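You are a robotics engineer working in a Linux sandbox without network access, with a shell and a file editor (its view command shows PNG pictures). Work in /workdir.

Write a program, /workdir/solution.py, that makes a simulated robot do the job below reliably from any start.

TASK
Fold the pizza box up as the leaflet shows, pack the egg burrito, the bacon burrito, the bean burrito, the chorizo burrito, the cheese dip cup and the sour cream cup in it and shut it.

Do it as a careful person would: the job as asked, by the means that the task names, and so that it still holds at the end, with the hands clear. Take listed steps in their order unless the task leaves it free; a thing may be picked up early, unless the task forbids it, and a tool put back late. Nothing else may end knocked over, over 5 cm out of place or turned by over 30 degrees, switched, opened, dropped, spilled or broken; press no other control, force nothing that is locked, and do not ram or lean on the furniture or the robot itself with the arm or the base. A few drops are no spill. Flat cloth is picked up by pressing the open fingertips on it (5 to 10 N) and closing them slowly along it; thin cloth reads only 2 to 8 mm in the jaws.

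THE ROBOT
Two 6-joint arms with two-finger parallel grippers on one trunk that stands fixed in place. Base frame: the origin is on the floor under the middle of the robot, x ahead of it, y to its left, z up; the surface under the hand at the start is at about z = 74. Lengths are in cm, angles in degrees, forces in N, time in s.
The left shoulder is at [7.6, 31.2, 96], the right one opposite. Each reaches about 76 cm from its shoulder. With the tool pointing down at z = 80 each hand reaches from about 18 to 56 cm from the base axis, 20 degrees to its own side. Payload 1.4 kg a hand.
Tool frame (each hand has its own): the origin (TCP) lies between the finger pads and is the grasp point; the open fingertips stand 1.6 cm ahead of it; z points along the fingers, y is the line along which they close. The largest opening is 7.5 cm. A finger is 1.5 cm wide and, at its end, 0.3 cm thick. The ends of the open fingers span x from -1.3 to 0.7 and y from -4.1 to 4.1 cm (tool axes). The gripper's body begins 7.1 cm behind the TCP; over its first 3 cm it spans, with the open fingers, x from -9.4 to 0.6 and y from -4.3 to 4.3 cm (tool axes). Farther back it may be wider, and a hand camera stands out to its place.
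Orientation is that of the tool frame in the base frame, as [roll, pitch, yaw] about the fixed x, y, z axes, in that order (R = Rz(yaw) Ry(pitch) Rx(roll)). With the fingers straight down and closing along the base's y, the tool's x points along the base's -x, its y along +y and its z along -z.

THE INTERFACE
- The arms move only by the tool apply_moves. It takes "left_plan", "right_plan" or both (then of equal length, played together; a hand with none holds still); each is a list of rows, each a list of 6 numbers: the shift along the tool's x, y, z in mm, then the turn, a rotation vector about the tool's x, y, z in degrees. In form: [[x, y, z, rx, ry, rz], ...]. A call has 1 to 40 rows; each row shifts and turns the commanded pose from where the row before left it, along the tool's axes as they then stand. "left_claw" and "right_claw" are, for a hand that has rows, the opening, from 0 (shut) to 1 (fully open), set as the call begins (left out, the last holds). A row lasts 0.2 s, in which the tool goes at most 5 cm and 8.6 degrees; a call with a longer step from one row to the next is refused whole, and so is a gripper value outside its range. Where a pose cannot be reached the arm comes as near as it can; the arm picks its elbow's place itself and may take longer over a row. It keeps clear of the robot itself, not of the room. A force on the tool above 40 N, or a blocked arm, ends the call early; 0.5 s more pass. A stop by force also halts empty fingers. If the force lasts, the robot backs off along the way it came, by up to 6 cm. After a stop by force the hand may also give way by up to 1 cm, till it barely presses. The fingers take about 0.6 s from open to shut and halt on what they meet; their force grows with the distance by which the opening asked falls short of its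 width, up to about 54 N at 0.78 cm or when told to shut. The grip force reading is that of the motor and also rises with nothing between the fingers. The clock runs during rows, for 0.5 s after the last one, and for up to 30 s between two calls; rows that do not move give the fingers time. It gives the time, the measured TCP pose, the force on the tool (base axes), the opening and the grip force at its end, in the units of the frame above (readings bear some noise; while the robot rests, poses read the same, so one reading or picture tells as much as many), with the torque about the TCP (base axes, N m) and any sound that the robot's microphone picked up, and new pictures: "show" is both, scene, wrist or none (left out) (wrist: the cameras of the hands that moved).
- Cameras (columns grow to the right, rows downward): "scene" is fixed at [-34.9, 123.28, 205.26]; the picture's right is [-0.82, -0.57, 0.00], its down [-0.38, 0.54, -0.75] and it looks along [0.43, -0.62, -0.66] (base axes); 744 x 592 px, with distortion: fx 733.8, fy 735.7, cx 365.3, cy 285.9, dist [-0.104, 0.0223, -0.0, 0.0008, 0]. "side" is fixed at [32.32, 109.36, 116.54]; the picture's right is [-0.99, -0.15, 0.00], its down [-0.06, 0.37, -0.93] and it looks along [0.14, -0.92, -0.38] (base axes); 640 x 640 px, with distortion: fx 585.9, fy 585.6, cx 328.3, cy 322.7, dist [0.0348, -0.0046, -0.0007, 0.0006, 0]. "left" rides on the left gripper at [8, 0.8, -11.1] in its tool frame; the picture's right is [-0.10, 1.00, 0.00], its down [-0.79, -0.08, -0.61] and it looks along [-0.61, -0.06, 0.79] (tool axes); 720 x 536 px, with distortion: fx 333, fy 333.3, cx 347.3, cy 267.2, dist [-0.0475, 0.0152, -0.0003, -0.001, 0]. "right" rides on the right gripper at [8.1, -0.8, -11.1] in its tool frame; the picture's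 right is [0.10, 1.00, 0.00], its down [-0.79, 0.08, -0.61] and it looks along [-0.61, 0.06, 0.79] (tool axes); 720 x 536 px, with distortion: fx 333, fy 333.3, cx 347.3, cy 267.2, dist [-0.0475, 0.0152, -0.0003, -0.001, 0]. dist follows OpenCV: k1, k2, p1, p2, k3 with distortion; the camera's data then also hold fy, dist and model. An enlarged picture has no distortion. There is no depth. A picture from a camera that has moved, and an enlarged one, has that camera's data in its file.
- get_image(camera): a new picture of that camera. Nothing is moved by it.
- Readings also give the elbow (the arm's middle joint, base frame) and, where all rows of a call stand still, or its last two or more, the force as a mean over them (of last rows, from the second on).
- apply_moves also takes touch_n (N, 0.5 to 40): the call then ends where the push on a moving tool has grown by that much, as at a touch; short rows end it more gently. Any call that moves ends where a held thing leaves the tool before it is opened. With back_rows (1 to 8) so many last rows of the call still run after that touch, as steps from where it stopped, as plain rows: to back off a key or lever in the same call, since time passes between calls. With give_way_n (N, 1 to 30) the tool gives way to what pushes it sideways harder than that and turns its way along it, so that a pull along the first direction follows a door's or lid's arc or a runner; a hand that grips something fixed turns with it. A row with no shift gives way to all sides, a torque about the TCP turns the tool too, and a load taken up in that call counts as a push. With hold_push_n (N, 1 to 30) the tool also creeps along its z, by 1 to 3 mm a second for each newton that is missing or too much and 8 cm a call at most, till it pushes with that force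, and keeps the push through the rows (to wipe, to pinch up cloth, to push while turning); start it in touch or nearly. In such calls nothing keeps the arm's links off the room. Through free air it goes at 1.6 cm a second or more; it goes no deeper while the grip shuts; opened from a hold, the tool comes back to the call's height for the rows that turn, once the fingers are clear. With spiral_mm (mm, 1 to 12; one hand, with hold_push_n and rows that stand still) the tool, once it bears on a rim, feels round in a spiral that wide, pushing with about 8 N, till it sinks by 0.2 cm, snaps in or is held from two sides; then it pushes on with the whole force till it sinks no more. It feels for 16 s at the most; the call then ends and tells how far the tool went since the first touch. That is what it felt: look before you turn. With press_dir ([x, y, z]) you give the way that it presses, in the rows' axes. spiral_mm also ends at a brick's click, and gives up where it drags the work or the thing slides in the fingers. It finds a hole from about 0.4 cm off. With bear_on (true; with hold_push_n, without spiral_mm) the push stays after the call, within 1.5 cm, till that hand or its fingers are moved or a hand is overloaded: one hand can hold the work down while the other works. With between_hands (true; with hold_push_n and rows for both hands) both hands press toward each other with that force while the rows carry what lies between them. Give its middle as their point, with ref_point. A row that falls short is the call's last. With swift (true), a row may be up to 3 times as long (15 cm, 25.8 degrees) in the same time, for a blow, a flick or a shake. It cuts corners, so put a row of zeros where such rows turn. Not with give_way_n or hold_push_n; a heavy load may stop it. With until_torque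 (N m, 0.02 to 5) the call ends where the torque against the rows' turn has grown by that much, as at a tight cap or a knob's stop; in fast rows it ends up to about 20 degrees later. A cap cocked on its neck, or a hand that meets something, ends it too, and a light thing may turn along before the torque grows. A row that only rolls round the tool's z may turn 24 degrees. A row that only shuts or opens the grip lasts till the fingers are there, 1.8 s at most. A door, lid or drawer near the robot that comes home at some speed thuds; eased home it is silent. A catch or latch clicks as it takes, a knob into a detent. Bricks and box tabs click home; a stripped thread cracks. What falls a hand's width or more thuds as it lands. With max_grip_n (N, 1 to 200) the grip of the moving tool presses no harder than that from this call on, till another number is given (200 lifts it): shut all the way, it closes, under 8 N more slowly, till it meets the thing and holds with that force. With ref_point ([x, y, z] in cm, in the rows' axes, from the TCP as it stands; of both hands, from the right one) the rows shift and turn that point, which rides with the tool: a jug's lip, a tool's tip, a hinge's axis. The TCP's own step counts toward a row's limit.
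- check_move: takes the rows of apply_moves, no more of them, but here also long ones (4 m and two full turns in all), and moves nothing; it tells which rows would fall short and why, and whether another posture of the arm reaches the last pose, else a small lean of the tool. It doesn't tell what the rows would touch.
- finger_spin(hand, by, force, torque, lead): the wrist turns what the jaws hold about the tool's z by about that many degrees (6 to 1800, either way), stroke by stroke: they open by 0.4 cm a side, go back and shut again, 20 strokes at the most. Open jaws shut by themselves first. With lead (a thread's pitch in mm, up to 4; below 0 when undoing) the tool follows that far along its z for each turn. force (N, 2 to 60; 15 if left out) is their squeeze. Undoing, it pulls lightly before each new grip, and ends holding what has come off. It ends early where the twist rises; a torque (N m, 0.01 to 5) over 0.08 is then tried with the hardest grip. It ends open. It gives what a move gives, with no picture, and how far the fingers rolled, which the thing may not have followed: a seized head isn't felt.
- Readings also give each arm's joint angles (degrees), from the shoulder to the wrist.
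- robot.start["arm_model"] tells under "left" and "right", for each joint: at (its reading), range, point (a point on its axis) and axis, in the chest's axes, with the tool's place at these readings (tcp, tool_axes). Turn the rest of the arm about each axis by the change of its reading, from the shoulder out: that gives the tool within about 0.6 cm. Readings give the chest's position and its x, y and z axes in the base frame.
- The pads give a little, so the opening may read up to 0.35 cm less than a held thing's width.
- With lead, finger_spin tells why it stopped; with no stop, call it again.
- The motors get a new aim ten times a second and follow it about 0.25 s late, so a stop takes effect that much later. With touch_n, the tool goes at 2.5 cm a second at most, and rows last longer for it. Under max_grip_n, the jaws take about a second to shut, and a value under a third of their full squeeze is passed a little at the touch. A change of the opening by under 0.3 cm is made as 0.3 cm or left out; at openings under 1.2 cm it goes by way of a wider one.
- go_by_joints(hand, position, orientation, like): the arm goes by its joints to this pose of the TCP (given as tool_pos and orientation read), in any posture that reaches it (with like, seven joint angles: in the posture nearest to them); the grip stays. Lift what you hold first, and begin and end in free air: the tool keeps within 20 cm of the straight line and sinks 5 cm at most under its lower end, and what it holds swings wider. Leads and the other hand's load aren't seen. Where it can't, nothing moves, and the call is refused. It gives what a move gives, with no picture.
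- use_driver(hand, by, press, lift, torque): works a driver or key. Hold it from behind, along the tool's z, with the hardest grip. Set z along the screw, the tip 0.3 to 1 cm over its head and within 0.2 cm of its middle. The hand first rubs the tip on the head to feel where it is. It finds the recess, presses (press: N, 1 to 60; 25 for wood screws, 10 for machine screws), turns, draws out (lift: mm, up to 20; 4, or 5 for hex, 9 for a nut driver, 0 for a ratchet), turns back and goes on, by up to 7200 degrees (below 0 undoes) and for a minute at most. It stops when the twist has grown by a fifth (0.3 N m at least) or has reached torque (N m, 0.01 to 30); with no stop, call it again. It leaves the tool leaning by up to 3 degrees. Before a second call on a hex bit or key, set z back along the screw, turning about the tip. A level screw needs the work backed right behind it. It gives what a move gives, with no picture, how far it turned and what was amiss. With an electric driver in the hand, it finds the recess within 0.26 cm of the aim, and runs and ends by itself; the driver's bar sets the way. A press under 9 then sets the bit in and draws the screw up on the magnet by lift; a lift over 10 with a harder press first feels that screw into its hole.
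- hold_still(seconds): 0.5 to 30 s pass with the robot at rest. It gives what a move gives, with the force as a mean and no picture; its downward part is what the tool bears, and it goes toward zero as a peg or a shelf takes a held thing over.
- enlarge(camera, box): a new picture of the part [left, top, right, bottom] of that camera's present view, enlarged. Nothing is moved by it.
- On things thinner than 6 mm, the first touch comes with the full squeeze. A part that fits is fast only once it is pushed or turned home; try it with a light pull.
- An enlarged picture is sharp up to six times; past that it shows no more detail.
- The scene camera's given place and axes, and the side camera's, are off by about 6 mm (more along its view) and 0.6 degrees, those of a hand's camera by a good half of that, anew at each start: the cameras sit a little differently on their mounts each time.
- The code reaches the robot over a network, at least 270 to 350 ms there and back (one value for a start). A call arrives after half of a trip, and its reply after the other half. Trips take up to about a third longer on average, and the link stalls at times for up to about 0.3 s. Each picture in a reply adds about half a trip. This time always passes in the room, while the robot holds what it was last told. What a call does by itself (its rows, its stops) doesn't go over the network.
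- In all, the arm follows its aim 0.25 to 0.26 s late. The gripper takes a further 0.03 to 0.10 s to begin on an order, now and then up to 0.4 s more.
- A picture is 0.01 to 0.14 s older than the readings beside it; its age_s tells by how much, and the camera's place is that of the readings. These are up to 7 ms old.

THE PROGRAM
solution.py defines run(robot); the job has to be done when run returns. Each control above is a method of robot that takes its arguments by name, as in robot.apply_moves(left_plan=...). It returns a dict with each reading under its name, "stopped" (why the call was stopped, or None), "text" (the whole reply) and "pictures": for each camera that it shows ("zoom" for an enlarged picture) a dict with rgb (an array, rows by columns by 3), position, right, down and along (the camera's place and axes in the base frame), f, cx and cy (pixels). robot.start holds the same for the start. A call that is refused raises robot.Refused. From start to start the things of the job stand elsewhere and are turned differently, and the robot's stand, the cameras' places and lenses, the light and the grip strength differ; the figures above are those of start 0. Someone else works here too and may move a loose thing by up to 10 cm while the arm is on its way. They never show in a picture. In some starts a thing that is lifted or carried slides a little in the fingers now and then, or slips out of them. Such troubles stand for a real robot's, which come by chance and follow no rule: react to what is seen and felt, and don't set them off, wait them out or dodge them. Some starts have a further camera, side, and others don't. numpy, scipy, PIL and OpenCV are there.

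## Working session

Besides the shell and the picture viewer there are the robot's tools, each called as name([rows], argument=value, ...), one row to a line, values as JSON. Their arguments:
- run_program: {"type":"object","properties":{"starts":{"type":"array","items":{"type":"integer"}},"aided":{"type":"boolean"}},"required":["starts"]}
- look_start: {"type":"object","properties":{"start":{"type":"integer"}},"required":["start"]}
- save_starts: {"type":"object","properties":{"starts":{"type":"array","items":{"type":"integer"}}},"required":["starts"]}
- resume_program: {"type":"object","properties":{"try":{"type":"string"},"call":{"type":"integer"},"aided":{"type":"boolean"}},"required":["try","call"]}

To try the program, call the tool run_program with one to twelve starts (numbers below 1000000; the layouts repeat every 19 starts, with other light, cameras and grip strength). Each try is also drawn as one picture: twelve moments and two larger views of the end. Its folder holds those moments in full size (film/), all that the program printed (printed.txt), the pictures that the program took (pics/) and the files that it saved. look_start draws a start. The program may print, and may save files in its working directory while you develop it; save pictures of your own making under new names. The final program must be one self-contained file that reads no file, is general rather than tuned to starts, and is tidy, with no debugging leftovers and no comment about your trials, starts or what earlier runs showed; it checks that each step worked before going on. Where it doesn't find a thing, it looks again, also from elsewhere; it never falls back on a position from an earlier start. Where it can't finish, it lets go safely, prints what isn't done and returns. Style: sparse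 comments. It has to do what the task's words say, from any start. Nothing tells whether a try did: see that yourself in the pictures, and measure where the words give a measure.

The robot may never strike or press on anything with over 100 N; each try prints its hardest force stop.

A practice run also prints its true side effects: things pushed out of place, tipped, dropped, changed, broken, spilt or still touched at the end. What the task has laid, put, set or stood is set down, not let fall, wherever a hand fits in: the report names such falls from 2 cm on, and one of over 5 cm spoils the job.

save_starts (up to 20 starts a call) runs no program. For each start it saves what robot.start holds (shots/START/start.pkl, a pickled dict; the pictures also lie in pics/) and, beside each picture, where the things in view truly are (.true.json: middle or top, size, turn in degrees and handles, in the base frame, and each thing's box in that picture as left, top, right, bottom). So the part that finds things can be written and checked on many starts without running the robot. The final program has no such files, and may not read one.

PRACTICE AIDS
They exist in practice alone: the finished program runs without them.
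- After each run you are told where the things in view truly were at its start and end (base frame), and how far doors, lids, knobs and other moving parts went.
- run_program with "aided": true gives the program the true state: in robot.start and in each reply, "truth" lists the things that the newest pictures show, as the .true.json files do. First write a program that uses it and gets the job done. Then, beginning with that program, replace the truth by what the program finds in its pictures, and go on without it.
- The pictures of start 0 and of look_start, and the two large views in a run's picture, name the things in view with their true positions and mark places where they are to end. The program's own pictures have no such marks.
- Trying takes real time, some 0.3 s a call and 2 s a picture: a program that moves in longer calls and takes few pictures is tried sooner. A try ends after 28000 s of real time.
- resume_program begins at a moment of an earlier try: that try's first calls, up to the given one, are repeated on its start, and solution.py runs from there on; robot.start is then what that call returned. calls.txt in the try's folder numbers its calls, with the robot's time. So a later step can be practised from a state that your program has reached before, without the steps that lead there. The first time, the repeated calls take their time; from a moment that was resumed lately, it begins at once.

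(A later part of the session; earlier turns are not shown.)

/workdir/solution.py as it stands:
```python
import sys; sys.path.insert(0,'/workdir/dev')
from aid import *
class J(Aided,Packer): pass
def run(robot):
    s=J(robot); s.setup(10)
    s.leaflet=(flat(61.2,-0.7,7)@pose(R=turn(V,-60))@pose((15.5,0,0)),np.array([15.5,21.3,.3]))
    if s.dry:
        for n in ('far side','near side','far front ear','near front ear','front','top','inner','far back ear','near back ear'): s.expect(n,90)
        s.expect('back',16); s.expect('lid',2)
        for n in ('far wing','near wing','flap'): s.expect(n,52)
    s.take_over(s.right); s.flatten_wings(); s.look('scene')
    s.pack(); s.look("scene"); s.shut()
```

```bash
cd /workdir; f(){ grep -v '^   gap\|^resumed' runs/$1*/log.txt | sed 's/err=\[[^]]*\] //; s/p=\[[^]]*\] //; s/F=\[[^]]*\] //; s/ g=[0-9.]*//; s/  */ /g; s/ \[[0-9., -]*\] [0-9.]* [0-9]*$//' | awk '/^#/{printf "%s%s", (NR>1?"\n":""), $0; next}{printf " ->%s",$0}END{print ""}' | grep -- '-> [a-z]*=' | sed 's/ ->[a-z].*//' | cut -c1-100; }; for r in 040 041 042 043 044 045 046 048; do echo "== $r $(grep -o "FROM.append('[0-9]*')" runs/$r*/solution.py)"; f $r | head -12; done 2>/dev/null | cut -c1-100 | grep -v 'pinch\|tilt\|grip' | head -70
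```

```text
== 040 FROM.append('038')
#8 ear r w=0.37 -> rlw=1 ls=74 rs=79 rfe=128
#11 out r w=2.62 -> rlw=1 ls=74 rs=72 rfe=70
#17 ear r w=0.24 -> rlw=1 lfe=142 ls=90 rs=72 rfe=70
#20 out r w=2.65 -> rlw=1 lfe=76 ls=74 rs=72 rfe=70 -> rlw=1 lfe=76 ls=74 rs=72 rfe=70
#25 slide r w=0.0 -> rlw=1 lfe=76 ls=74 rs=72 rfe=70
#27 lift r w=0.0 -> rlw=1 lfe=76 iw=1 wt=1 ls=74 rs=72 rfe=70
#30 lift r w=0.0 -> rlw=1 lfe=76 iw=1 wt=1 ls=74 rs=72 rfe=70
#33 lift r w=0.0 -> rlw=1 lfe=76 iw=1 wt=1 ls=74 rs=72 rfe=70
#36 off r w=0.0 -> rlw=1 lfe=76 iw=1 wt=1 ls=74 rs=72 rfe=70
== 041 FROM.append('040')
#4 slide r w=0.0 -> lfe=76 ls=74 rs=72
#6 lift r w=0.0 -> lfe=76 fw=3 ls=74 wt=2 rs=72 iw=2
#9 lift r w=0.0 -> lfe=76 ls=74 wt=1 rs=72 iw=1
#12 lift r w=0.0 -> lfe=76 ls=74 wt=1 rs=72 iw=1
#15 off r w=0.0 -> lfe=76 ls=74 wt=1 rs=72 iw=1
== 042 FROM.append('040')
#5 lift r w=0.0 -> lfe=76 ls=74 wt=1 rs=72 iw=1 rfe=70
#8 off r w=0.0 -> lfe=76 ls=74 wt=1 rs=72 iw=1 rfe=70
#10 under r w=4.45 -> lfe=76 ls=74 wt=1 rs=72 iw=1 rfe=70
#14 raise r w=0.0 -> lfe=76 ls=74 rs=72 rfe=70
#17 raise r w=0.0 -> lfe=76 ls=74 rs=72 rfe=70
#21 off r w=4.45 -> lfe=76 ls=74 rs=72 rfe=70
#24 over r w=5.13 -> lfe=76 ls=74 rs=72 rfe=70
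#27 over r w=5.13 -> lfe=76 ls=74 rs=72 rfe=70
#30 over r w=5.13 -> lfe=76 ls=74 rs=72 rfe=70
#33 squeeze r w=0.0 -> lfe=76 ls=74 rs=72 rfe=70
#35 down r w=0.0 -> lfe=76 ls=74 rs=72 rfe=70
== 043 FROM.append('040')
#6 lift r w=4.42 -> lfe=76 fw=5 ls=74 wt=4 rs=72 iw=4 rfe=70
#8 lift r w=4.42 -> lfe=76 fw=10 ls=74 wt=11 rs=72 iw=11 rfe=70
#10 lift r w=4.35 -> lfe=76 ls=74 wt=7 rs=72 iw=-2 rfe=70
== 044 FROM.append('040')
#15 down l w=0.2 -> lfe=76 fw=4 ls=86 wt=3 rs=72 iw=3 rfe=70
#18 lift r w=4.59 -> lfe=76 fw=12 ls=86 wt=7 rs=72 iw=7 rfe=70
#21 lift r w=4.59 -> lfe=76 fw=24 ls=86 wt=12 rs=72 iw=11 rfe=70
#26 raise r w=0.24 -> lfe=86 fw=65 ls=86 wt=36 rs=72 iw=15 rfe=79
#30 off r w=4.49 -> lfe=79 fw=31 ls=86 wt=17 rs=72 iw=7 rfe=70
#33 over r w=5.2 -> lfe=88 fw=74 ls=86 wt=30 rs=72 iw=12 rfe=82
#36 over r w=5.2 -> lfe=93 fw=91 ls=86 wt=56 rs=72 iw=19 rfe=115
#39 over r w=5.2 -> lfe=118 fw=92 ls=86 wt=61 rs=72 iw=23 rfe=122
#42 squeeze r w=0.0 -> lfe=98 fw=90 ls=86 wt=73 rs=72 iw=16 rfe=118
== 045 FROM.append('038')
#5 flat r w=0.0 -> rlw=1 rbe=-2 rs=135 ls=74 rfe=-2
#7 back r w=0.0 -> rlw=1 rbe=-1 rs=78 ls=74 rfe=-1 -> rlw=1 rbe=-1 rs=78 ls=74 rfe=-1
#11 flat r w=0.0 -> rlw=1 rbe=-4 rs=136 ls=74 rfe=-4
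#13 back r w=0.0 -> rlw=1 rbe=-1 rs=80 ls=74 rfe=-1
#16 flat r w=0.0 -> rlw=1 rbe=-4 rs=136 ls=74 rfe=-4
#18 back r w=0.0 -> rlw=1 rbe=-1 rs=80 ls=74 rfe=-1
#21 flat r w=0.0 -> rlw=1 lfe=-35 rbe=-1 lbe=-35 rs=80 ls=149 rfe=-1
#23 back r w=0.0 -> rlw=1 lfe=-26 rbe=-1 lbe=-26 rs=80 ls=84 rfe=-1
== 046 FROM.append('038')
#8 ear r w=0.24 -> rlw=1 rs=81 ls=74 rfe=107
#11 out r w=2.65 -> rlw=1 rs=73 ls=74 rfe=56
#17 ear r w=0.27 -> rlw=1 lfe=108 rs=73 ls=92 rfe=56
#20 out r w=2.65 -> rlw=1 lfe=57 rs=73 ls=74 rfe=56
#36 down l w=0.2 -> rlw=1 lfe=56 iw=3 wt=3 rs=73 ls=86 fw=4 rfe=56
#39 lift r w=4.59 -> rlw=1 lfe=57 iw=14 wt=36 rs=73 ls=86 fw=10 rfe=56
#42 lift r w=4.56 -> rlw=1 lfe=57 iw=-0 wt=40 rs=73 ls=86 rfe=56
#45 off r w=4.56 -> rlw=1 lfe=57 iw=-0 wt=40 rs=73 ls=86 rfe=56
== 048 FROM.append('047')
#13 down l w=0.2 -> lfe=76 fw=1 ls=85 rfe=54
#16 lift r w=7.0 -> lfe=76 ls=85 iw=0 rfe=54
#19 lift r w=7.0 -> lfe=76 ls=85 iw=0 rfe=54 rs=73
```

```bash
cd /workdir; ls; ls dev dev/src; wc -l dev/src/*.py dev/*.py; cat dev/src/1_geom.py
```

```text
dev
log.txt
pics
runs
shots
solution.py
start0
dev:
__pycache__
aid.py
chk.py
core.py
dry.py
fitc.py
fitk.py
kin.py
lab.py
lg.sh
lib0.py
log.txt
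m
mk.py
mont.py
ops.py
py
rect.py
src
text.txt
top.py
viz.py

dev/src:
1_geom.py
2_vision.py
3_arm.py
4_cell.py
5_eyes.py
6_fold.py
7_pack.py
   144 dev/src/1_geom.py
   168 dev/src/2_vision.py
   149 dev/src/3_arm.py
   192 dev/src/4_cell.py
     2 dev/src/5_eyes.py
   282 dev/src/6_fold.py
   127 dev/src/7_pack.py
    97 dev/aid.py
    10 dev/chk.py
  1076 dev/core.py
    30 dev/dry.py
    50 dev/fitc.py
    18 dev/fitk.py
    22 dev/kin.py
    19 dev/lab.py
   211 dev/lib0.py
     2 dev/mk.py
    14 dev/mont.py
   282 dev/ops.py
    14 dev/rect.py
    20 dev/top.py
    33 dev/viz.py
  2962 total
"""Fold the pizza box as the leaflet shows, pack four burritos and two cups, and shut it."""
import math
import re
from collections import namedtuple

import cv2
import numpy as np
from scipy.optimize import least_squares
from scipy.spatial.transform import Rotation

TABLE = 74.0
U, V, UP = np.eye(3)
DOWN = np.diag([-1., 1., -1.])
TIP = np.array([-.3, 0., 1.6])
BURRITOS = ('egg burrito', 'bacon burrito', 'bean burrito', 'chorizo burrito')
CUPS = ('cheese dip cup', 'sour cream cup')
SIZES = {**{name: np.array([11.2, 4.2, 3.6]) for name in BURRITOS}, **{name: np.array([4.4, 4.4, 3.5]) for name in CUPS}}


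class Failed(Exception):
    """A step did not work."""


# ---------------------------------------------------------------- geometry

def turn(axis, degrees):
    v = np.asarray(axis, float) * np.radians(degrees)[..., None]
    return Rotation.from_rotvec(v.reshape(-1, 3)).as_matrix().reshape(*v.shape[:-1], 3, 3)


def rotvec(R):
    return np.degrees(Rotation.from_matrix(R.reshape(-1, 3, 3)).as_rotvec()).reshape(*R.shape[:-2], 3)


def pose(p=(0, 0, 0), R=np.eye(3)):
    p = np.asarray(p, float)
    T = np.zeros((*np.broadcast_shapes(p.shape[:-1], R.shape[:-2]), 4, 4))
    T[..., :3, :3], T[..., :3, 3], T[..., 3, 3] = R, p, 1
    return T


def pos(T):
    return T[..., :3, 3]


def rot(T):
    return T[..., :3, :3]


def spin(R, v):
    return (R @ np.asarray(v, float)[..., None])[..., 0]


def at(T, p):
    return spin(rot(T), p) + pos(T)


def inverse(T):
    R = np.swapaxes(rot(T), -1, -2)
    return pose(-spin(R, pos(T)), R)


def norm(v):
    return np.linalg.norm(v, axis=-1)


def unit(v):
    return v / np.maximum(norm(v), 1e-9)[..., None]


def touch(point, R, spot=TIP):
    """The tool pose that puts a spot of the tool on the point."""
    return pose(np.asarray(point, float) - spin(R, spot), R)


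def blend(A, B, share):
    share = np.asarray(share, float)[..., None]
    change = rotvec(np.swapaxes(rot(A), -1, -2) @ rot(B))
    return pose(pos(A) + (pos(B) - pos(A)) * share, rot(A) @ turn(change * share, 1.))


def flat(x, y, yaw, z=TABLE):
    return pose((x, y, z), turn(UP, yaw))


def yaw_of(T):
    return math.degrees(math.atan2(T[1, 0], T[0, 0]))


def sin(degrees):
    return np.sin(np.radians(degrees))


def cos(degrees):
    return np.cos(np.radians(degrees))


def grid(*values):
    return [g.ravel().astype(float) for g in np.meshgrid(*values, indexing='ij')]


# ---------------------------------------------------------------- the blank

def mirrored(half):
    return half + [(-x, y) for x, y in half[::-1]]


def flipped(outline):
    return [(-x, y) for x, y in outline[::-1]]


EAR = [(.35, 0), (5.45, 0), (5.45, 4.1), (4.4, 6.), (.35, 6.)]
WING = [(.45, 0), (19.8, 0), (18., 4.65), (5.8, 4.65), (4.1, 4), (2.55, 3), (1.4, 2), (.7, 1)]
# panel: parent, hinge point and heading on the parent, outline (along the hinge, outward)
PANELS = {
    'base': (None, (0, 0), 0, mirrored([(10.15, -10.66), (10.15, 10.66)])),
    'far side': ('base', (10.15, 0), -90, mirrored([(10.3, 0), (10.3, 5.55)])),
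    'near side': ('base', (-10.15, 0), 90, mirrored([(10.3, 0), (10.3, 5.55)])),
    'far front ear': ('far side', (10.3, 0), -90, flipped(EAR)),
    'far back ear': ('far side', (-10.3, 0), 90, EAR),
    'near front ear': ('near side', (-10.3, 0), 90, EAR),
    'near back ear': ('near side', (10.3, 0), -90, flipped(EAR)),
    'front': ('base', (0, -10.66), 180, mirrored([(10.25, 0), (10.25, 5.48)])),
    'top': ('front', (0, 5.48), 0, mirrored([(10., 0), (10., .7)])),
    'inner': ('top', (0, .7), 0, mirrored([(9.9, 0), (9.7, 5.3)])),
    'back': ('base', (0, 10.66), 0, mirrored([(10.25, 0), (10.25, 5.5)])),
    'lid': ('back', (0, 5.5), 0, mirrored([(9.7, 0), (9.7, 20.3)])),
    'far wing': ('lid', (9.7, 0), -90, flipped(WING)),
    'near wing': ('lid', (-9.7, 0), 90, WING),
    'flap': ('lid', (0, 20.3), 0, mirrored([(9.1, 0), (7.9, 4.75)])),
}
NAMES = list(PANELS)
CARD = .15
MOUNTS = np.array([flat(*hinge, heading, 0 if parent else CARD) for parent, hinge, heading, _ in PANELS.values()])
OUTLINES = [np.array(panel[3], float) for panel in PANELS.values()]


def panel_frames(angles):
    """The panels' frames in the box frame (u away from the robot, v toward the lid)."""
    frames = MOUNTS @ pose(R=turn(U, angles))
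    for i, (parent, *_) in enumerate(PANELS.values()):
        if parent:
            frames[..., i, :, :] = frames[..., NAMES.index(parent), :, :] @ frames[..., i, :, :]
    return frames
```

```bash
cd /workdir; cat dev/src/2_vision.py dev/src/3_arm.py
```

```text
# ---------------------------------------------------------------- pictures

class View:
    """A picture with its camera, whose pose errs about a pivot: the tool, or else the camera itself."""

    def __init__(self, picture, arm=None):
        axes = np.column_stack([picture['right'], picture['down'], picture['along']])
        self.pivot, self.mount = pose(picture['position'], Rotation.from_matrix(axes).as_matrix()), np.eye(4)
        if arm:
            self.reading = arm.reading
            self.pivot, self.mount = arm.true(arm.reading), pose(arm.shift) @ inverse(arm.reading) @ self.pivot
        self.focus = np.array([picture['f'], picture.get('fy') or picture['f']])
        self.middle = np.array([picture['cx'], picture['cy']])
        dist = picture.get('dist')
        self.dist = np.zeros(5) if dist is None else np.asarray(dist, float)
        self.rgb = np.asarray(picture['rgb'])
        smooth = cv2.GaussianBlur(self.rgb.astype(np.float32), (0, 0), .9) + 4
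        self.light = np.log(smooth.mean(2))
        self.warmth = np.log(smooth[..., 0] / smooth[..., 2])
        self.green = np.log(smooth[..., 1] ** 2 / (smooth[..., 0] * smooth[..., 2]))

    def camera(self, error=np.zeros(6)):
        return self.pivot @ small_pose(error) @ self.mount

    def pixels(self, p):
        """Where points in the camera's frame appear."""
        xy = np.clip(p[..., :2] / np.maximum(p[..., 2:], 1e-3), -1.6, 1.6)
        x, y, r2 = xy[..., 0], xy[..., 1], (xy ** 2).sum(-1)
        k1, k2, p1, p2, k3 = self.dist[:5]
        skew = np.stack([2 * p1 * x * y + p2 * (r2 + 2 * x * x), p1 * (r2 + 2 * y * y) + 2 * p2 * x * y], -1)
        return (xy * (1 + r2 * (k1 + r2 * (k2 + r2 * k3)))[..., None] + skew) * self.focus + self.middle

    def rays(self, pixels):
        ray = np.concatenate([(pixels - self.middle) / self.focus, np.ones_like(pixels[..., :1], float)], -1)
        for _ in range(6):
            ray[..., :2] += (pixels - self.pixels(ray)) / self.focus
        return ray

    def inside(self, pixels, rim=3):
        return ((pixels > rim) & (pixels < np.array(self.light.shape[::-1]) - 1 - rim)).all(-1)

    @staticmethod
    def read(image, pixels):
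        pixels = pixels.astype(np.float32)
        return cv2.remap(image, pixels[..., 0], pixels[..., 1], cv2.INTER_LINEAR, borderMode=cv2.BORDER_REPLICATE)


def small_pose(error):
    return pose(error[..., 3:], turn(error[..., :3], 1.))


def edge_samples(step=.45):
    panel, point, along = [], [], []
    for i, outline in enumerate(OUTLINES):
        for a, b in zip(outline, np.roll(outline, -1, 0)):
            count = max(1, round(norm(b - a) / step))
            for share in (np.arange(count) + .5) / count:
                panel.append(i)
                point.append([*(a + (b - a) * share), 0])
                along.append([*unit(b - a), 0])
    return np.array(panel), np.array(point), np.array(along)


EDGE_PANEL, EDGE_POINT, EDGE_ALONG = edge_samples()
# A state is: the camera's error (6), the box's x, y, z, its tilts and yaw, and the panels' angles.
ERROR, PLACE, ANGLES = slice(0, 6), slice(6, 12), slice(12, None)


def box_pose(place):
    return pose(place[..., :3], turn(UP, place[..., 5]) @ turn(U, place[..., 3]) @ turn(V, place[..., 4]))


def frames_in_camera(view, state):
    box = inverse(view.camera(state[..., ERROR])) @ box_pose(state[..., PLACE])
    return box[..., None, :, :] @ panel_frames(state[..., ANGLES])


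def card_depth(frames, rays):
    """How far along each ray from the camera it meets card, in lengths of the ray."""
    depth = np.full(len(rays), np.inf)
    for back, outline in zip(inverse(frames), OUTLINES):
        eye, way = pos(back), rays @ rot(back).T
        far = -eye[2] / np.where(abs(way[:, 2]) < 1e-9, 1e-9, way[:, 2])
        offset = (eye + way * far[:, None])[:, None, :2] - outline
        side = unit(np.roll(outline, -1, 0) - outline)
        within = (side[:, 0] * offset[..., 1] - side[:, 1] * offset[..., 0] > -.05).all(1)
        depth = np.where(within & (far > 0), np.minimum(depth, far), depth)
    return depth


def outline_in_view(view, frames):
    """The edge samples that stand against the background: panel, point on it, pixel and outward direction."""
    own = frames[EDGE_PANEL]
    point = at(own, EDGE_POINT)
    across = unit(np.cross(spin(rot(own), EDGE_ALONG), point))
    across *= np.sign((across * spin(rot(own), np.cross(EDGE_ALONG, UP))).sum(1))[:, None]
    local = EDGE_POINT + UP * CARD * np.sign((across * own[:, :3, 2]).sum(1))[:, None]
    point = at(own, local)
    pixel = view.pixels(point)
    tangent = unit(view.pixels(point + .1 * spin(rot(own), EDGE_ALONG)) - pixel)
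    normal = tangent[:, ::-1] * [1, -1]
    normal *= np.sign((normal * (view.pixels(point + .1 * across) - pixel)).sum(1))[:, None]
    free = np.isinf(card_depth(frames, point + .12 * across)) & np.isinf(card_depth(frames, point + .6 * across))
    keep = free & (point[:, 2] > 3) & view.inside(pixel)
    return EDGE_PANEL[keep], local[keep], pixel[keep], normal[keep]


def card_edges(view, pixel, normal, reach):
    """How much each place along the normals looks like the step from card to table, and whether it can be seen."""
    steps = np.arange(-reach - 2, reach + 3.)
    line = pixel[:, None] + normal[:, None] * steps[:, None]
    warmth, light = view.read(view.warmth, line), view.read(view.light, line)
    seen = view.inside(line[:, 4:]) & (light[:, 4:] > np.percentile(view.light[::8, ::8], 85) - .85)
    return np.clip((warmth[:, :-4] - warmth[:, 4:] - .1) / .25, 0, 2) * seen, seen


Fit = namedtuple('Fit', 'state doubt agree disagree')


def fit_box(view, start, spread, widths=(24, 16, 11, 7, 5, 3.5, 2.5, 2, 1.6)):
    """The state near the start that lays the box's outline on the picture."""
    state, free = start.copy(), np.flatnonzero(spread)
    agree = disagree = 0
    normal_matrix = np.diag(spread[free] ** -2.)
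    for width in widths:
        panel, local, pixel, normal = outline_in_view(view, frames_in_camera(view, state))
        if len(panel) < 10:
            break
        reach = int(width * 2.5) + 2
        steps = np.arange(-reach, reach + 1.)
        edge, seen = card_edges(view, pixel, normal, reach)
        peak = (edge ** .5 * np.exp(-.5 * (steps / width) ** 2)).argmax(1)
        near = edge ** 2 * (abs(steps - steps[peak, None]) <= 4)
        offset = near @ steps / (near.sum(1) + 1e-9)
        strength = np.minimum(np.sqrt(near.max(1)), 1)
        trials = np.tile(state, (len(free) + 1, 1))
        trials[np.arange(len(free)) + 1, free] += .02
        moved = view.pixels(at(frames_in_camera(view, trials)[:, panel], local))
        slope = ((moved[1:] - moved[0]) * normal).sum(-1).T / .02
        change = np.zeros(len(free))
        for _ in range(5):
            miss = offset - slope @ change
            weight = strength / (1 + (miss / width) ** 2) ** 2 / (width * 1.5) ** 2
            normal_matrix = slope.T @ (slope * weight[:, None]) + np.diag(spread[free] ** -2.)
            change = np.linalg.solve(normal_matrix, slope.T @ (weight * offset) + (start - state)[free] / spread[free] ** 2)
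        state[free] += change
        good = (strength > .3) & (abs(miss) < 2)
        agree, disagree = good.sum(), (~good & seen[:, reach]).sum()
    doubt = np.zeros((len(state), len(state)))
    doubt[np.ix_(free, free)] = np.linalg.inv(normal_matrix)
    return Fit(state, doubt, agree, disagree)


def mount_shift(view, opening):
    """How far a hand's camera sits from its given place, from the two fingertips seen against the table."""
    tips = np.array([(.5, side * (opening / 2 + .18), 1.6) for side in (-1, 1)])
    seen = []
    for x, y in view.pixels(at(inverse(view.mount), tips)).astype(int):
        patch = np.exp(view.light[y - 30:y + 40, x - 30:x + 30])
        ground, finger = np.median(patch[:12]), np.percentile(patch[-20:], 15)
        if finger > .6 * ground or patch[:12].min() < .75 * ground:
            return None
        rows, columns = np.nonzero(patch < (ground + finger) / 2)
        seen.append((x - 30 + columns[rows < rows.min() + 4].mean(), y - 30 + rows.min() - .5))
    rays = unit(view.rays(np.array(seen)) @ rot(view.mount).T)
    sideways = np.eye(3) - rays[:, :, None] * rays[:, None]
    shift = np.linalg.solve(sideways.sum(0) + .005 * np.eye(3), spin(sideways, tips - pos(view.mount)).sum(0))
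    return shift if norm(shift) < 1.6 else None
# ---------------------------------------------------------------- the arms

LOWEST = np.array([-148, -88, 2, -88, 2, -118.])
HIGHEST = np.array([173, 118, 175, 88, 178, 118.])
STIFFNESS = np.array([80, 80, 80, 10, 10, 10.])  # N m per radian
FRICTION = np.array([.25, .8, .55, .55, .5, .4])  # degrees by which a moving joint trails
FLANGE = np.array([[0, 0, 1.], [0, 1, 0], [-1, 0, 0]])
# Balls (x, y, z, radius) that cover a finger, the rest of the hand, and the links behind it.
FINGER = np.array([(-.3, .2, 1., .6), (-.4, .5, -.8, .9), (-.8, 1., -3, 1.3), (-3, .6, -3.8, 1.1),
                   (-1, 1.5, -6, 1.6), (-4.4, 1.5, -6.3, 1.6), (-7.8, 1.5, -6.8, 1.5)])
HAND = np.array([(x, y, -9, 2.) for x in (-7.8, -4.4, -1) for y in (-2.8, 2.8)]
                + [(-4.4, 0, -12, 3.8), (-4.4, 0, -16.6, 3.8), (4, 0, -11.5, 1.3), (9.2, .8, -12, 2.7)])
LINKS = {3: np.array([(0, 0, 0, 4.4), (7.2, 0, 4.8, 4.4)]),
         2: np.array([(0, 0, 0, 5.2), (3, 0, 6, 4.6)] + [(x, 0, 6, 4.8) for x in (8, 12, 16, 20)]),
         1: np.array([(0, 0, z, 5.) for z in (11, 16, 21)])}
TIP_BALLS, FINGER_BALLS = 4, 2 * len(FINGER)


class Arm:
    """Kinematics and give of one arm, and what was last asked of it."""

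    def __init__(self, name):
        self.name, self.side = name, 1 if name == 'left' else -1
        self.base = np.array([6., 30. * self.side, 96.])
        self.aim = self.sent = self.reading = None
        self.opening, self.grip, self.twist = 7.5, 0., np.zeros(3)
        self.trail = np.zeros(6)
        self.offsets = np.zeros(6)  # true joint angles less their readings
        self.bias = np.zeros(3)  # what the last picture showed of the error that is left
        self.shift = np.zeros(3)  # the camera's place less its given place
        self.load = None

    @property
    def pose(self):
        return pose(self.bias) @ self.true(self.reading)

    @property
    def goal(self):
        return pose(self.bias) @ self.true(self.aim)

    def true(self, reading, offsets=None):
        return self.links(self.joints(reading)[0] + (self.offsets if offsets is None else offsets))[-1]

    def as_read(self, T):
        return self.links(self.joints(pose(-self.bias) @ T)[0] - self.offsets)[-1]

    def bearing(self, p):
        return np.degrees(np.arctan2(p[..., 1] - self.base[1], p[..., 0] - self.base[0]))

    def joints(self, T):
        """The joint angles for tool poses, and the degrees left to the nearest limit."""
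        wrist = at(T, (-4.4, 0, -16.63))
        swing = self.bearing(wrist)
        R = turn(UP, -swing) @ rot(T)
        yaw = np.degrees(np.arcsin(np.clip(R[..., 1, 2], -1, 1)))
        pitch = np.degrees(np.arctan2(-R[..., 2, 2], R[..., 0, 2]))
        left = np.swapaxes(turn(V, pitch) @ turn(UP, yaw) @ FLANGE, -1, -2) @ R
        roll = np.degrees(np.arctan2(left[..., 1, 0], left[..., 0, 0]))
        out = norm((wrist - self.base)[..., :2]) - 2 - 7.4 * cos(pitch)
        high = wrist[..., 2] - self.base[2] + 7.4 * sin(pitch)
        upper, fore, span = 26.4, math.hypot(24.5, 6), np.hypot(out, high)
        lift = np.degrees(np.arctan2(high, out)
                          + np.arccos(np.clip((upper ** 2 + span ** 2 - fore ** 2) / (2 * upper * span), -1, 1)))
        drop = np.degrees(np.arctan2(high - upper * sin(lift), out - upper * cos(lift)) - math.atan2(6, 24.5))
        q = np.stack([-self.side * swing, 90 - lift, lift - drop, pitch + drop,
                      90 + self.side * yaw, -self.side * roll], -1)
        read = q - self.offsets
        return q, np.minimum(4 * (upper + fore - span) - 4, np.minimum(read - LOWEST, HIGHEST - read).min(-1))

    def links(self, q):
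        """The frames of the six joints and of the tool."""
        steps = [pose(self.base, turn(UP, -self.side * q[..., 0])), pose((2, 0, 0), turn(V, q[..., 1])),
                 pose((0, 0, 26.4), turn(V, q[..., 2] - 90)), pose((24.5, 0, 6), turn(V, q[..., 3])),
                 pose((7.4, 0, 0), turn(UP, self.side * (q[..., 4] - 90)) @ FLANGE),
                 pose(R=turn(UP, -self.side * q[..., 5])), pose((4.4, 0, 16.63))]
        frames = steps[:1]
        for step in steps[1:]:
            frames.append(frames[-1] @ step)
        return frames

    def levers(self, q, point):
        """The joints' torques for each newton along x, y and z at the point."""
        axes = (-self.side * UP, V, V, V, -self.side * U, -self.side * UP)
        return np.stack([np.cross(spin(rot(frame), axis), (point - pos(frame)) / 100)
                         for frame, axis in zip(self.links(q), axes)], -2)

    def pushing(self, T, force, spot=TIP):
        """The pose to ask for, so that the soft arm stays at T while a spot of the tool pushes with the force."""
        q = self.joints(T)[0]
        return self.links(q + np.degrees(spin(self.levers(q, at(T, spot)), force) / STIFFNESS))[-1]

    def force(self):
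        """The push at the fingertips, from how far the joints fall short."""
        q, weight = self.joints(self.reading)[0], 1 / np.array([.4, .7, 1., .1, .1, .1])
        torque = np.radians(self.joints(self.aim)[0] - q) * STIFFNESS
        return np.linalg.lstsq(self.levers(q, at(self.reading, TIP)) * weight[:, None], torque * weight, rcond=None)[0]

    def balls(self, q, opening):
        frames = self.links(q)
        fingers = np.stack([(FINGER + [0, opening / 2, 0, 0]) * [1, side, 1, 1] for side in (-1, 1)], 1).reshape(-1, 4)
        parts = [(frames[-1], fingers), (frames[-1], HAND * [1, self.side, 1, 1])]
        parts += [(frames[i], balls) for i, balls in LINKS.items()]
        if self.load is not None:
            parts.append((frames[-1], self.load))
        middles = [balls[:, :3] @ np.swapaxes(rot(T), -1, -2) + pos(T)[..., None, :] for T, balls in parts]
        return np.concatenate(middles, -2), np.concatenate([balls[:, 3] for _, balls in parts])


def block_gap(middles, radii, block):
    frame, half = block
    return (norm(np.maximum(abs((middles - pos(frame)) @ rot(frame)) - half, 0)) - radii).min(-1)


def ball_gap(middles, radii, others, other_radii):
    squares = (middles ** 2).sum(-1)[..., None] + (others ** 2).sum(-1) - 2 * middles @ others.T
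    return (np.sqrt(np.maximum(squares, 0)) - radii[:, None] - other_radii).min((-1, -2))


def upright(heading, lean=0., toward=0.):
    """The tool pointing down with its camera toward the heading, then leant to point toward another one."""
    return turn(spin(turn(UP, toward), -V), lean) @ turn(UP, np.asarray(heading, float) + 180) @ DOWN


def stances(leans=(0, 12, 24, 36), step=30):
    heading, lean, toward = grid(range(0, 360, step), leans, range(0, 360, 30))
    keep = (lean > 0) | (toward == 0)
    return upright(heading[keep], lean[keep], toward[keep]), lean[keep]


CROSSBAR = pose((4, 0, 87.75)), np.array([12.6, 45, 4.25])


def calibrate(arms, sightings, place):
    """Set the joints' offsets from pictures of the box: (arm, view, fit). Gives the box's place."""
    slop = np.diag(np.square([.4, .4, .4, .2, .2, .2]))
    weights = [np.linalg.cholesky(np.linalg.inv(fit.doubt[ERROR, ERROR] + slop)).T for _, _, fit in sightings]

    def misses(x):
        parts = [x[:12] / np.tile([.6, 2.5, 2.5, 4, 3, 3], 2), (x[12:] - place[[0, 1, 5]]) / 4]
        for (arm, view, fit), weight in zip(sightings, weights):
            tool = arm.true(view.reading, x[:12].reshape(2, 6)[arms.index(arm)])
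            error = inverse(view.pivot) @ box_pose(fit.state[PLACE]) @ inverse(flat(*x[12:])) @ tool
            parts.append(weight @ (np.concatenate([rotvec(rot(error)), pos(error)]) - fit.state[ERROR]))
        return np.concatenate(parts)

    x = least_squares(misses, np.concatenate([np.zeros(12), place[[0, 1, 5]]]), loss='soft_l1', max_nfev=15).x
    for arm, offsets in zip(arms, x[:12].reshape(2, 6)):
        arm.offsets = offsets
    return np.array([x[12], x[13], TABLE, 0, 0, x[14]])
```

```bash
cd /workdir; cat dev/src/4_cell.py dev/src/5_eyes.py
```

```text
# ---------------------------------------------------------------- moving about

class Cell:
    """The robot, what is known of the things before it, and safe moves among them."""

    def __init__(self, robot):
        self.robot = robot
        self.left, self.right = self.arms = Arm('left'), Arm('right')
        self.place, self.angles = None, np.zeros(len(NAMES))
        self.items, self.leaflet = {}, None
        self.random = np.random.default_rng(0)
        self.note(robot.start)
        for arm in self.arms:
            self.take_over(arm)

    @property
    def box(self):
        return box_pose(self.place)

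    def other(self, arm):
        return self.right if arm is self.left else self.left

    def angle(self, panel):
        return self.angles[NAMES.index(panel)]

    def expect(self, panel, angle):
        self.angles[NAMES.index(panel)] = angle

    def note(self, reply):
        for arm in self.arms:
            turned = Rotation.from_euler('xyz', reply[arm.name + '_orientation'], degrees=True)
            arm.reading = pose(reply[arm.name + '_tool_pos'], turned.as_matrix())
            arm.opening, arm.grip = reply[arm.name + '_gripper_width'], reply[arm.name + '_gripper_force']
            arm.twist = rot(arm.reading).T @ reply[arm.name + '_wrist_torque']

    def take_over(self, arm):
        """Make the commanded pose a known one."""
        arm.aim = arm.sent = arm.reading
        arm.trail = np.zeros(6)
        orientation = Rotation.from_matrix(rot(arm.aim)).as_euler('xyz', degrees=True)
        try:
            self.note(self.robot.go_by_joints(hand=arm.name, position=pos(arm.aim).tolist(), orientation=orientation.tolist(),
                                              like=np.insert(arm.joints(arm.aim)[0], 2, 0).tolist()))
        except self.robot.Refused:
            pass

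    def move(self, arm, way, rows=None, opening=None, squeeze=None, speed=3., swing=6.5):
        """Lead the tool through the poses. Tells whether it came through without a stop."""
        way = arm.as_read(np.reshape(way, (-1, 4, 4)))
        aims, last = [], arm.aim
        for goal, least in zip(way, np.broadcast_to(rows or 1, len(way))):
            count = max(least, math.ceil(norm(pos(goal) - pos(last)) / speed),
                        math.ceil(norm(rotvec(rot(last).T @ rot(goal))) / swing))
            aims += list(blend(last, goal, np.arange(1, count + 1) / count))
            last = goal
        options = {} if squeeze is None else {'max_grip_n': squeeze}
        if opening is not None:
            options[arm.name + '_claw'] = float(np.clip(opening / 7.5, 0, 1))
        while aims:
            reply = self.play(arm, aims[:40], options)
            if not reply['stopped']:
                aims = aims[40:]
            elif 'held thing left' in reply['stopped'] and arm.load is None:
                aims = aims[int(re.search(r'row (\d+)', reply['stopped']).group(1)):] or aims[-1:]
            else:
                return False
            if 'out of reach' in reply['text']:
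                return False
        return True

    def play(self, arm, aims, options):
        plan = []
        for aim in aims:
            before, q = arm.joints(np.array([arm.aim, aim]))[0]
            arm.trail = np.clip(arm.trail + np.clip((q - before) / .3, -1, 1), -1, 1)
            goal = arm.links(np.clip(q + arm.trail * FRICTION, LOWEST + .5, HIGHEST - .5))[-1]
            step = inverse(arm.sent) @ goal
            shift, swing = pos(step), rotvec(rot(step))
            share = min(1, 4.9 / max(norm(shift), 1e-6), 8.5 / max(norm(swing), 1e-6))
            plan.append([round(float(x), 4) for x in (*(shift * share * 10), *(swing * share))])
            arm.aim, arm.sent = aim, arm.sent @ pose(shift * share, turn(swing * share, 1.))
        reply = self.robot.apply_moves(**{arm.name + '_plan': plan}, **options)
        self.note(reply)
        if 'now the measured one' in reply['text']:
            arm.aim = arm.sent = arm.reading
            arm.trail = np.zeros(6)
        return reply

    def set_grip(self, arm, opening, squeeze=200, rows=4):
        return self.move(arm, arm.goal, rows, opening, squeeze)

    def settle(self, arm, goal, within=.2):
        """Bring the free tool onto the pose."""
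        self.move(arm, goal)
        for _ in range(3):
            miss = pos(goal) - pos(arm.pose)
            if norm(miss) < within or norm(pos(arm.goal) - pos(goal)) > 1:
                break
            self.move(arm, pose(miss * .6) @ arm.goal, 2)

    # ---- clearance

    def panel_blocks(self, skip=()):
        if self.place is None:
            return []
        return [(frame @ pose((*(outline.max(0) + outline.min(0)) / 2, 0)), np.array([*np.ptp(outline, axis=0) / 2, CARD]))
                for name, frame, outline in zip(NAMES, self.box @ panel_frames(self.angles), OUTLINES)
                if name not in skip]

    def item_blocks(self, skip=()):
        return [(flat(*spot, TABLE + SIZES[name][2] / 2), SIZES[name] / 2)
                for name, spot in self.items.items() if name not in skip]

    def own_room(self, arm, way, opening, others):
        """The room left to the joints' limits, the crossbar and the other arm."""
        q, slack = arm.joints(way)
        middles, radii = arm.balls(q, opening)
        room = np.minimum((slack - 2) / 3, block_gap(middles, radii, CROSSBAR) - .8)
        if others is None:
            others = [self.other(arm).pose, self.other(arm).goal]
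        for T in others:
            other = self.other(arm)
            room = np.minimum(room, ball_gap(middles, radii, *other.balls(other.joints(T)[0], 5.)) - 2.2)
        return room, middles, radii

    def room(self, arm, way, opening=0., skip=(), free=FINGER_BALLS, others=None):
        """The least clearance at each pose, in cm. The first so many balls of the fingers may touch card."""
        room, middles, radii = self.own_room(arm, way, opening, others)
        room = np.minimum(room, (middles[..., TIP_BALLS:, 2] - radii[TIP_BALLS:]).min(-1) - TABLE + 1)
        for block in self.item_blocks(skip):
            room = np.minimum(room, block_gap(middles, radii, block) - .4)
        if self.leaflet is not None:
            room = np.minimum(room, block_gap(middles, radii, self.leaflet) - .5)
        for block in self.panel_blocks(skip):
            room = np.minimum(room, block_gap(middles[..., free:, :], radii[free:], block) + .3 * (free > 0))
        return room

    def choose(self, arm, ways, cost, force=None, spot=TIP, others=None, **options):
        """The best of the ways (by stance, then by step) and its score, which is below -20 if it is barred."""
        room = self.room(arm, ways, others=others, **options).min(1)
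        if force is not None:
            loaded = self.own_room(arm, arm.pushing(ways, force, spot), options.get('opening', 0.), others)[0]
            room = np.minimum(room, loaded.min(1) + .5)
        score = np.minimum(room, 2.5) - cost + np.where(room < 0, room * 10 - 30, 0)
        return int(score.argmax()), score.max()

    def pick_way(self, arm, ways, cost, force=None, **options):
        best, score = self.choose(arm, ways, cost, force, **options)
        if score < -42:
            raise Failed(f'the {arm.name} hand has no room')
        return best

    def travel(self, arm, goal, opening=None):
        """Go through free air to the pose, round whatever is in the way."""
        if norm(pos(arm.aim) - pos(arm.reading)) > 2.5:
            self.move(arm, arm.pose, 4)
        start, end = arm.joints(np.array([arm.goal, goal]))[0]
        wide = max(arm.opening, opening or 0)
        shares = np.linspace(0, 1, 9)[:, None]
        for scatter in (0, 8, 16, 28, 40):
            count = 120 if scatter else 1
            noise = self.random.normal(size=(count, 2, 6)) * [1, .7, .7, 1, .8, .8] * scatter
            noise += self.random.normal(size=(count, 1, 6)) * scatter * .7 + np.array([0, -.5, -.3, 0, 0, 0]) * scatter
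            vias = start + (end - start) * np.array([[.25], [.75]]) + noise
            knots = np.concatenate([np.tile(start, (count, 1, 1)), vias, np.tile(end, (count, 1, 1))], 1)
            q = (knots[:, :-1, None] + (knots[:, 1:] - knots[:, :-1])[:, :, None] * shares).reshape(count, -1, 6)
            way = arm.links(np.clip(q, LOWEST + arm.offsets, HIGHEST + arm.offsets))[-1]
            room = np.minimum(self.room(arm, way, wide, free=0), pos(way)[..., 2] - TABLE - 2)
            # Close to either end, the way need not be roomier than that end is.
            need = np.minimum(room[:, :1] - .3 + .35 * norm(pos(way) - pos(way[:, :1])),
                              room[:, -1:] - .3 + .35 * norm(pos(way) - pos(way[:, -1:])))
            short = np.maximum(np.minimum(need, 1.8) - room, 0).max(1)
            best = (short * 100 + norm(np.diff(pos(way), axis=1)).sum(1) + .1 * norm(np.diff(q, axis=1)).sum(1)).argmin()
            if short[best] < .02 * scatter + .01:
                break
        else:
            raise Failed(f'no free way for the {arm.name} hand')
        knots, way = np.clip(knots[best], LOWEST + arm.offsets + 1, HIGHEST + arm.offsets - 1), []
        for a, b in zip(knots, knots[1:]):
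            ends = arm.links(np.array([a, b]))[-1]
            count = math.ceil(max(abs(b - a).max() / 5, norm(pos(ends[1]) - pos(ends[0])) / 2.6, .1))
            way += list(arm.links(a + (b - a) * np.arange(1, count + 1)[:, None] / count)[-1])
        if not self.move(arm, way, opening=opening,
                         squeeze=None if opening is None else 200, speed=4., swing=7.5):
            raise Failed(f'the {arm.name} hand was stopped on its way')

    def park(self, arm):
        """Out to the arm's own side, clear of the work."""
        x, y, z = grid((26, 30), (40, 46, 52), (96, 102))
        spots = np.column_stack([x, y * arm.side, z])
        ways = pose(spots, upright(arm.bearing(spots) + 180))[:, None]
        self.travel(arm, ways[self.choose(arm, ways, abs(y - 46) * .02, opening=7.5, free=0)[0], 0])
class Eyes(Cell):
    pass
```

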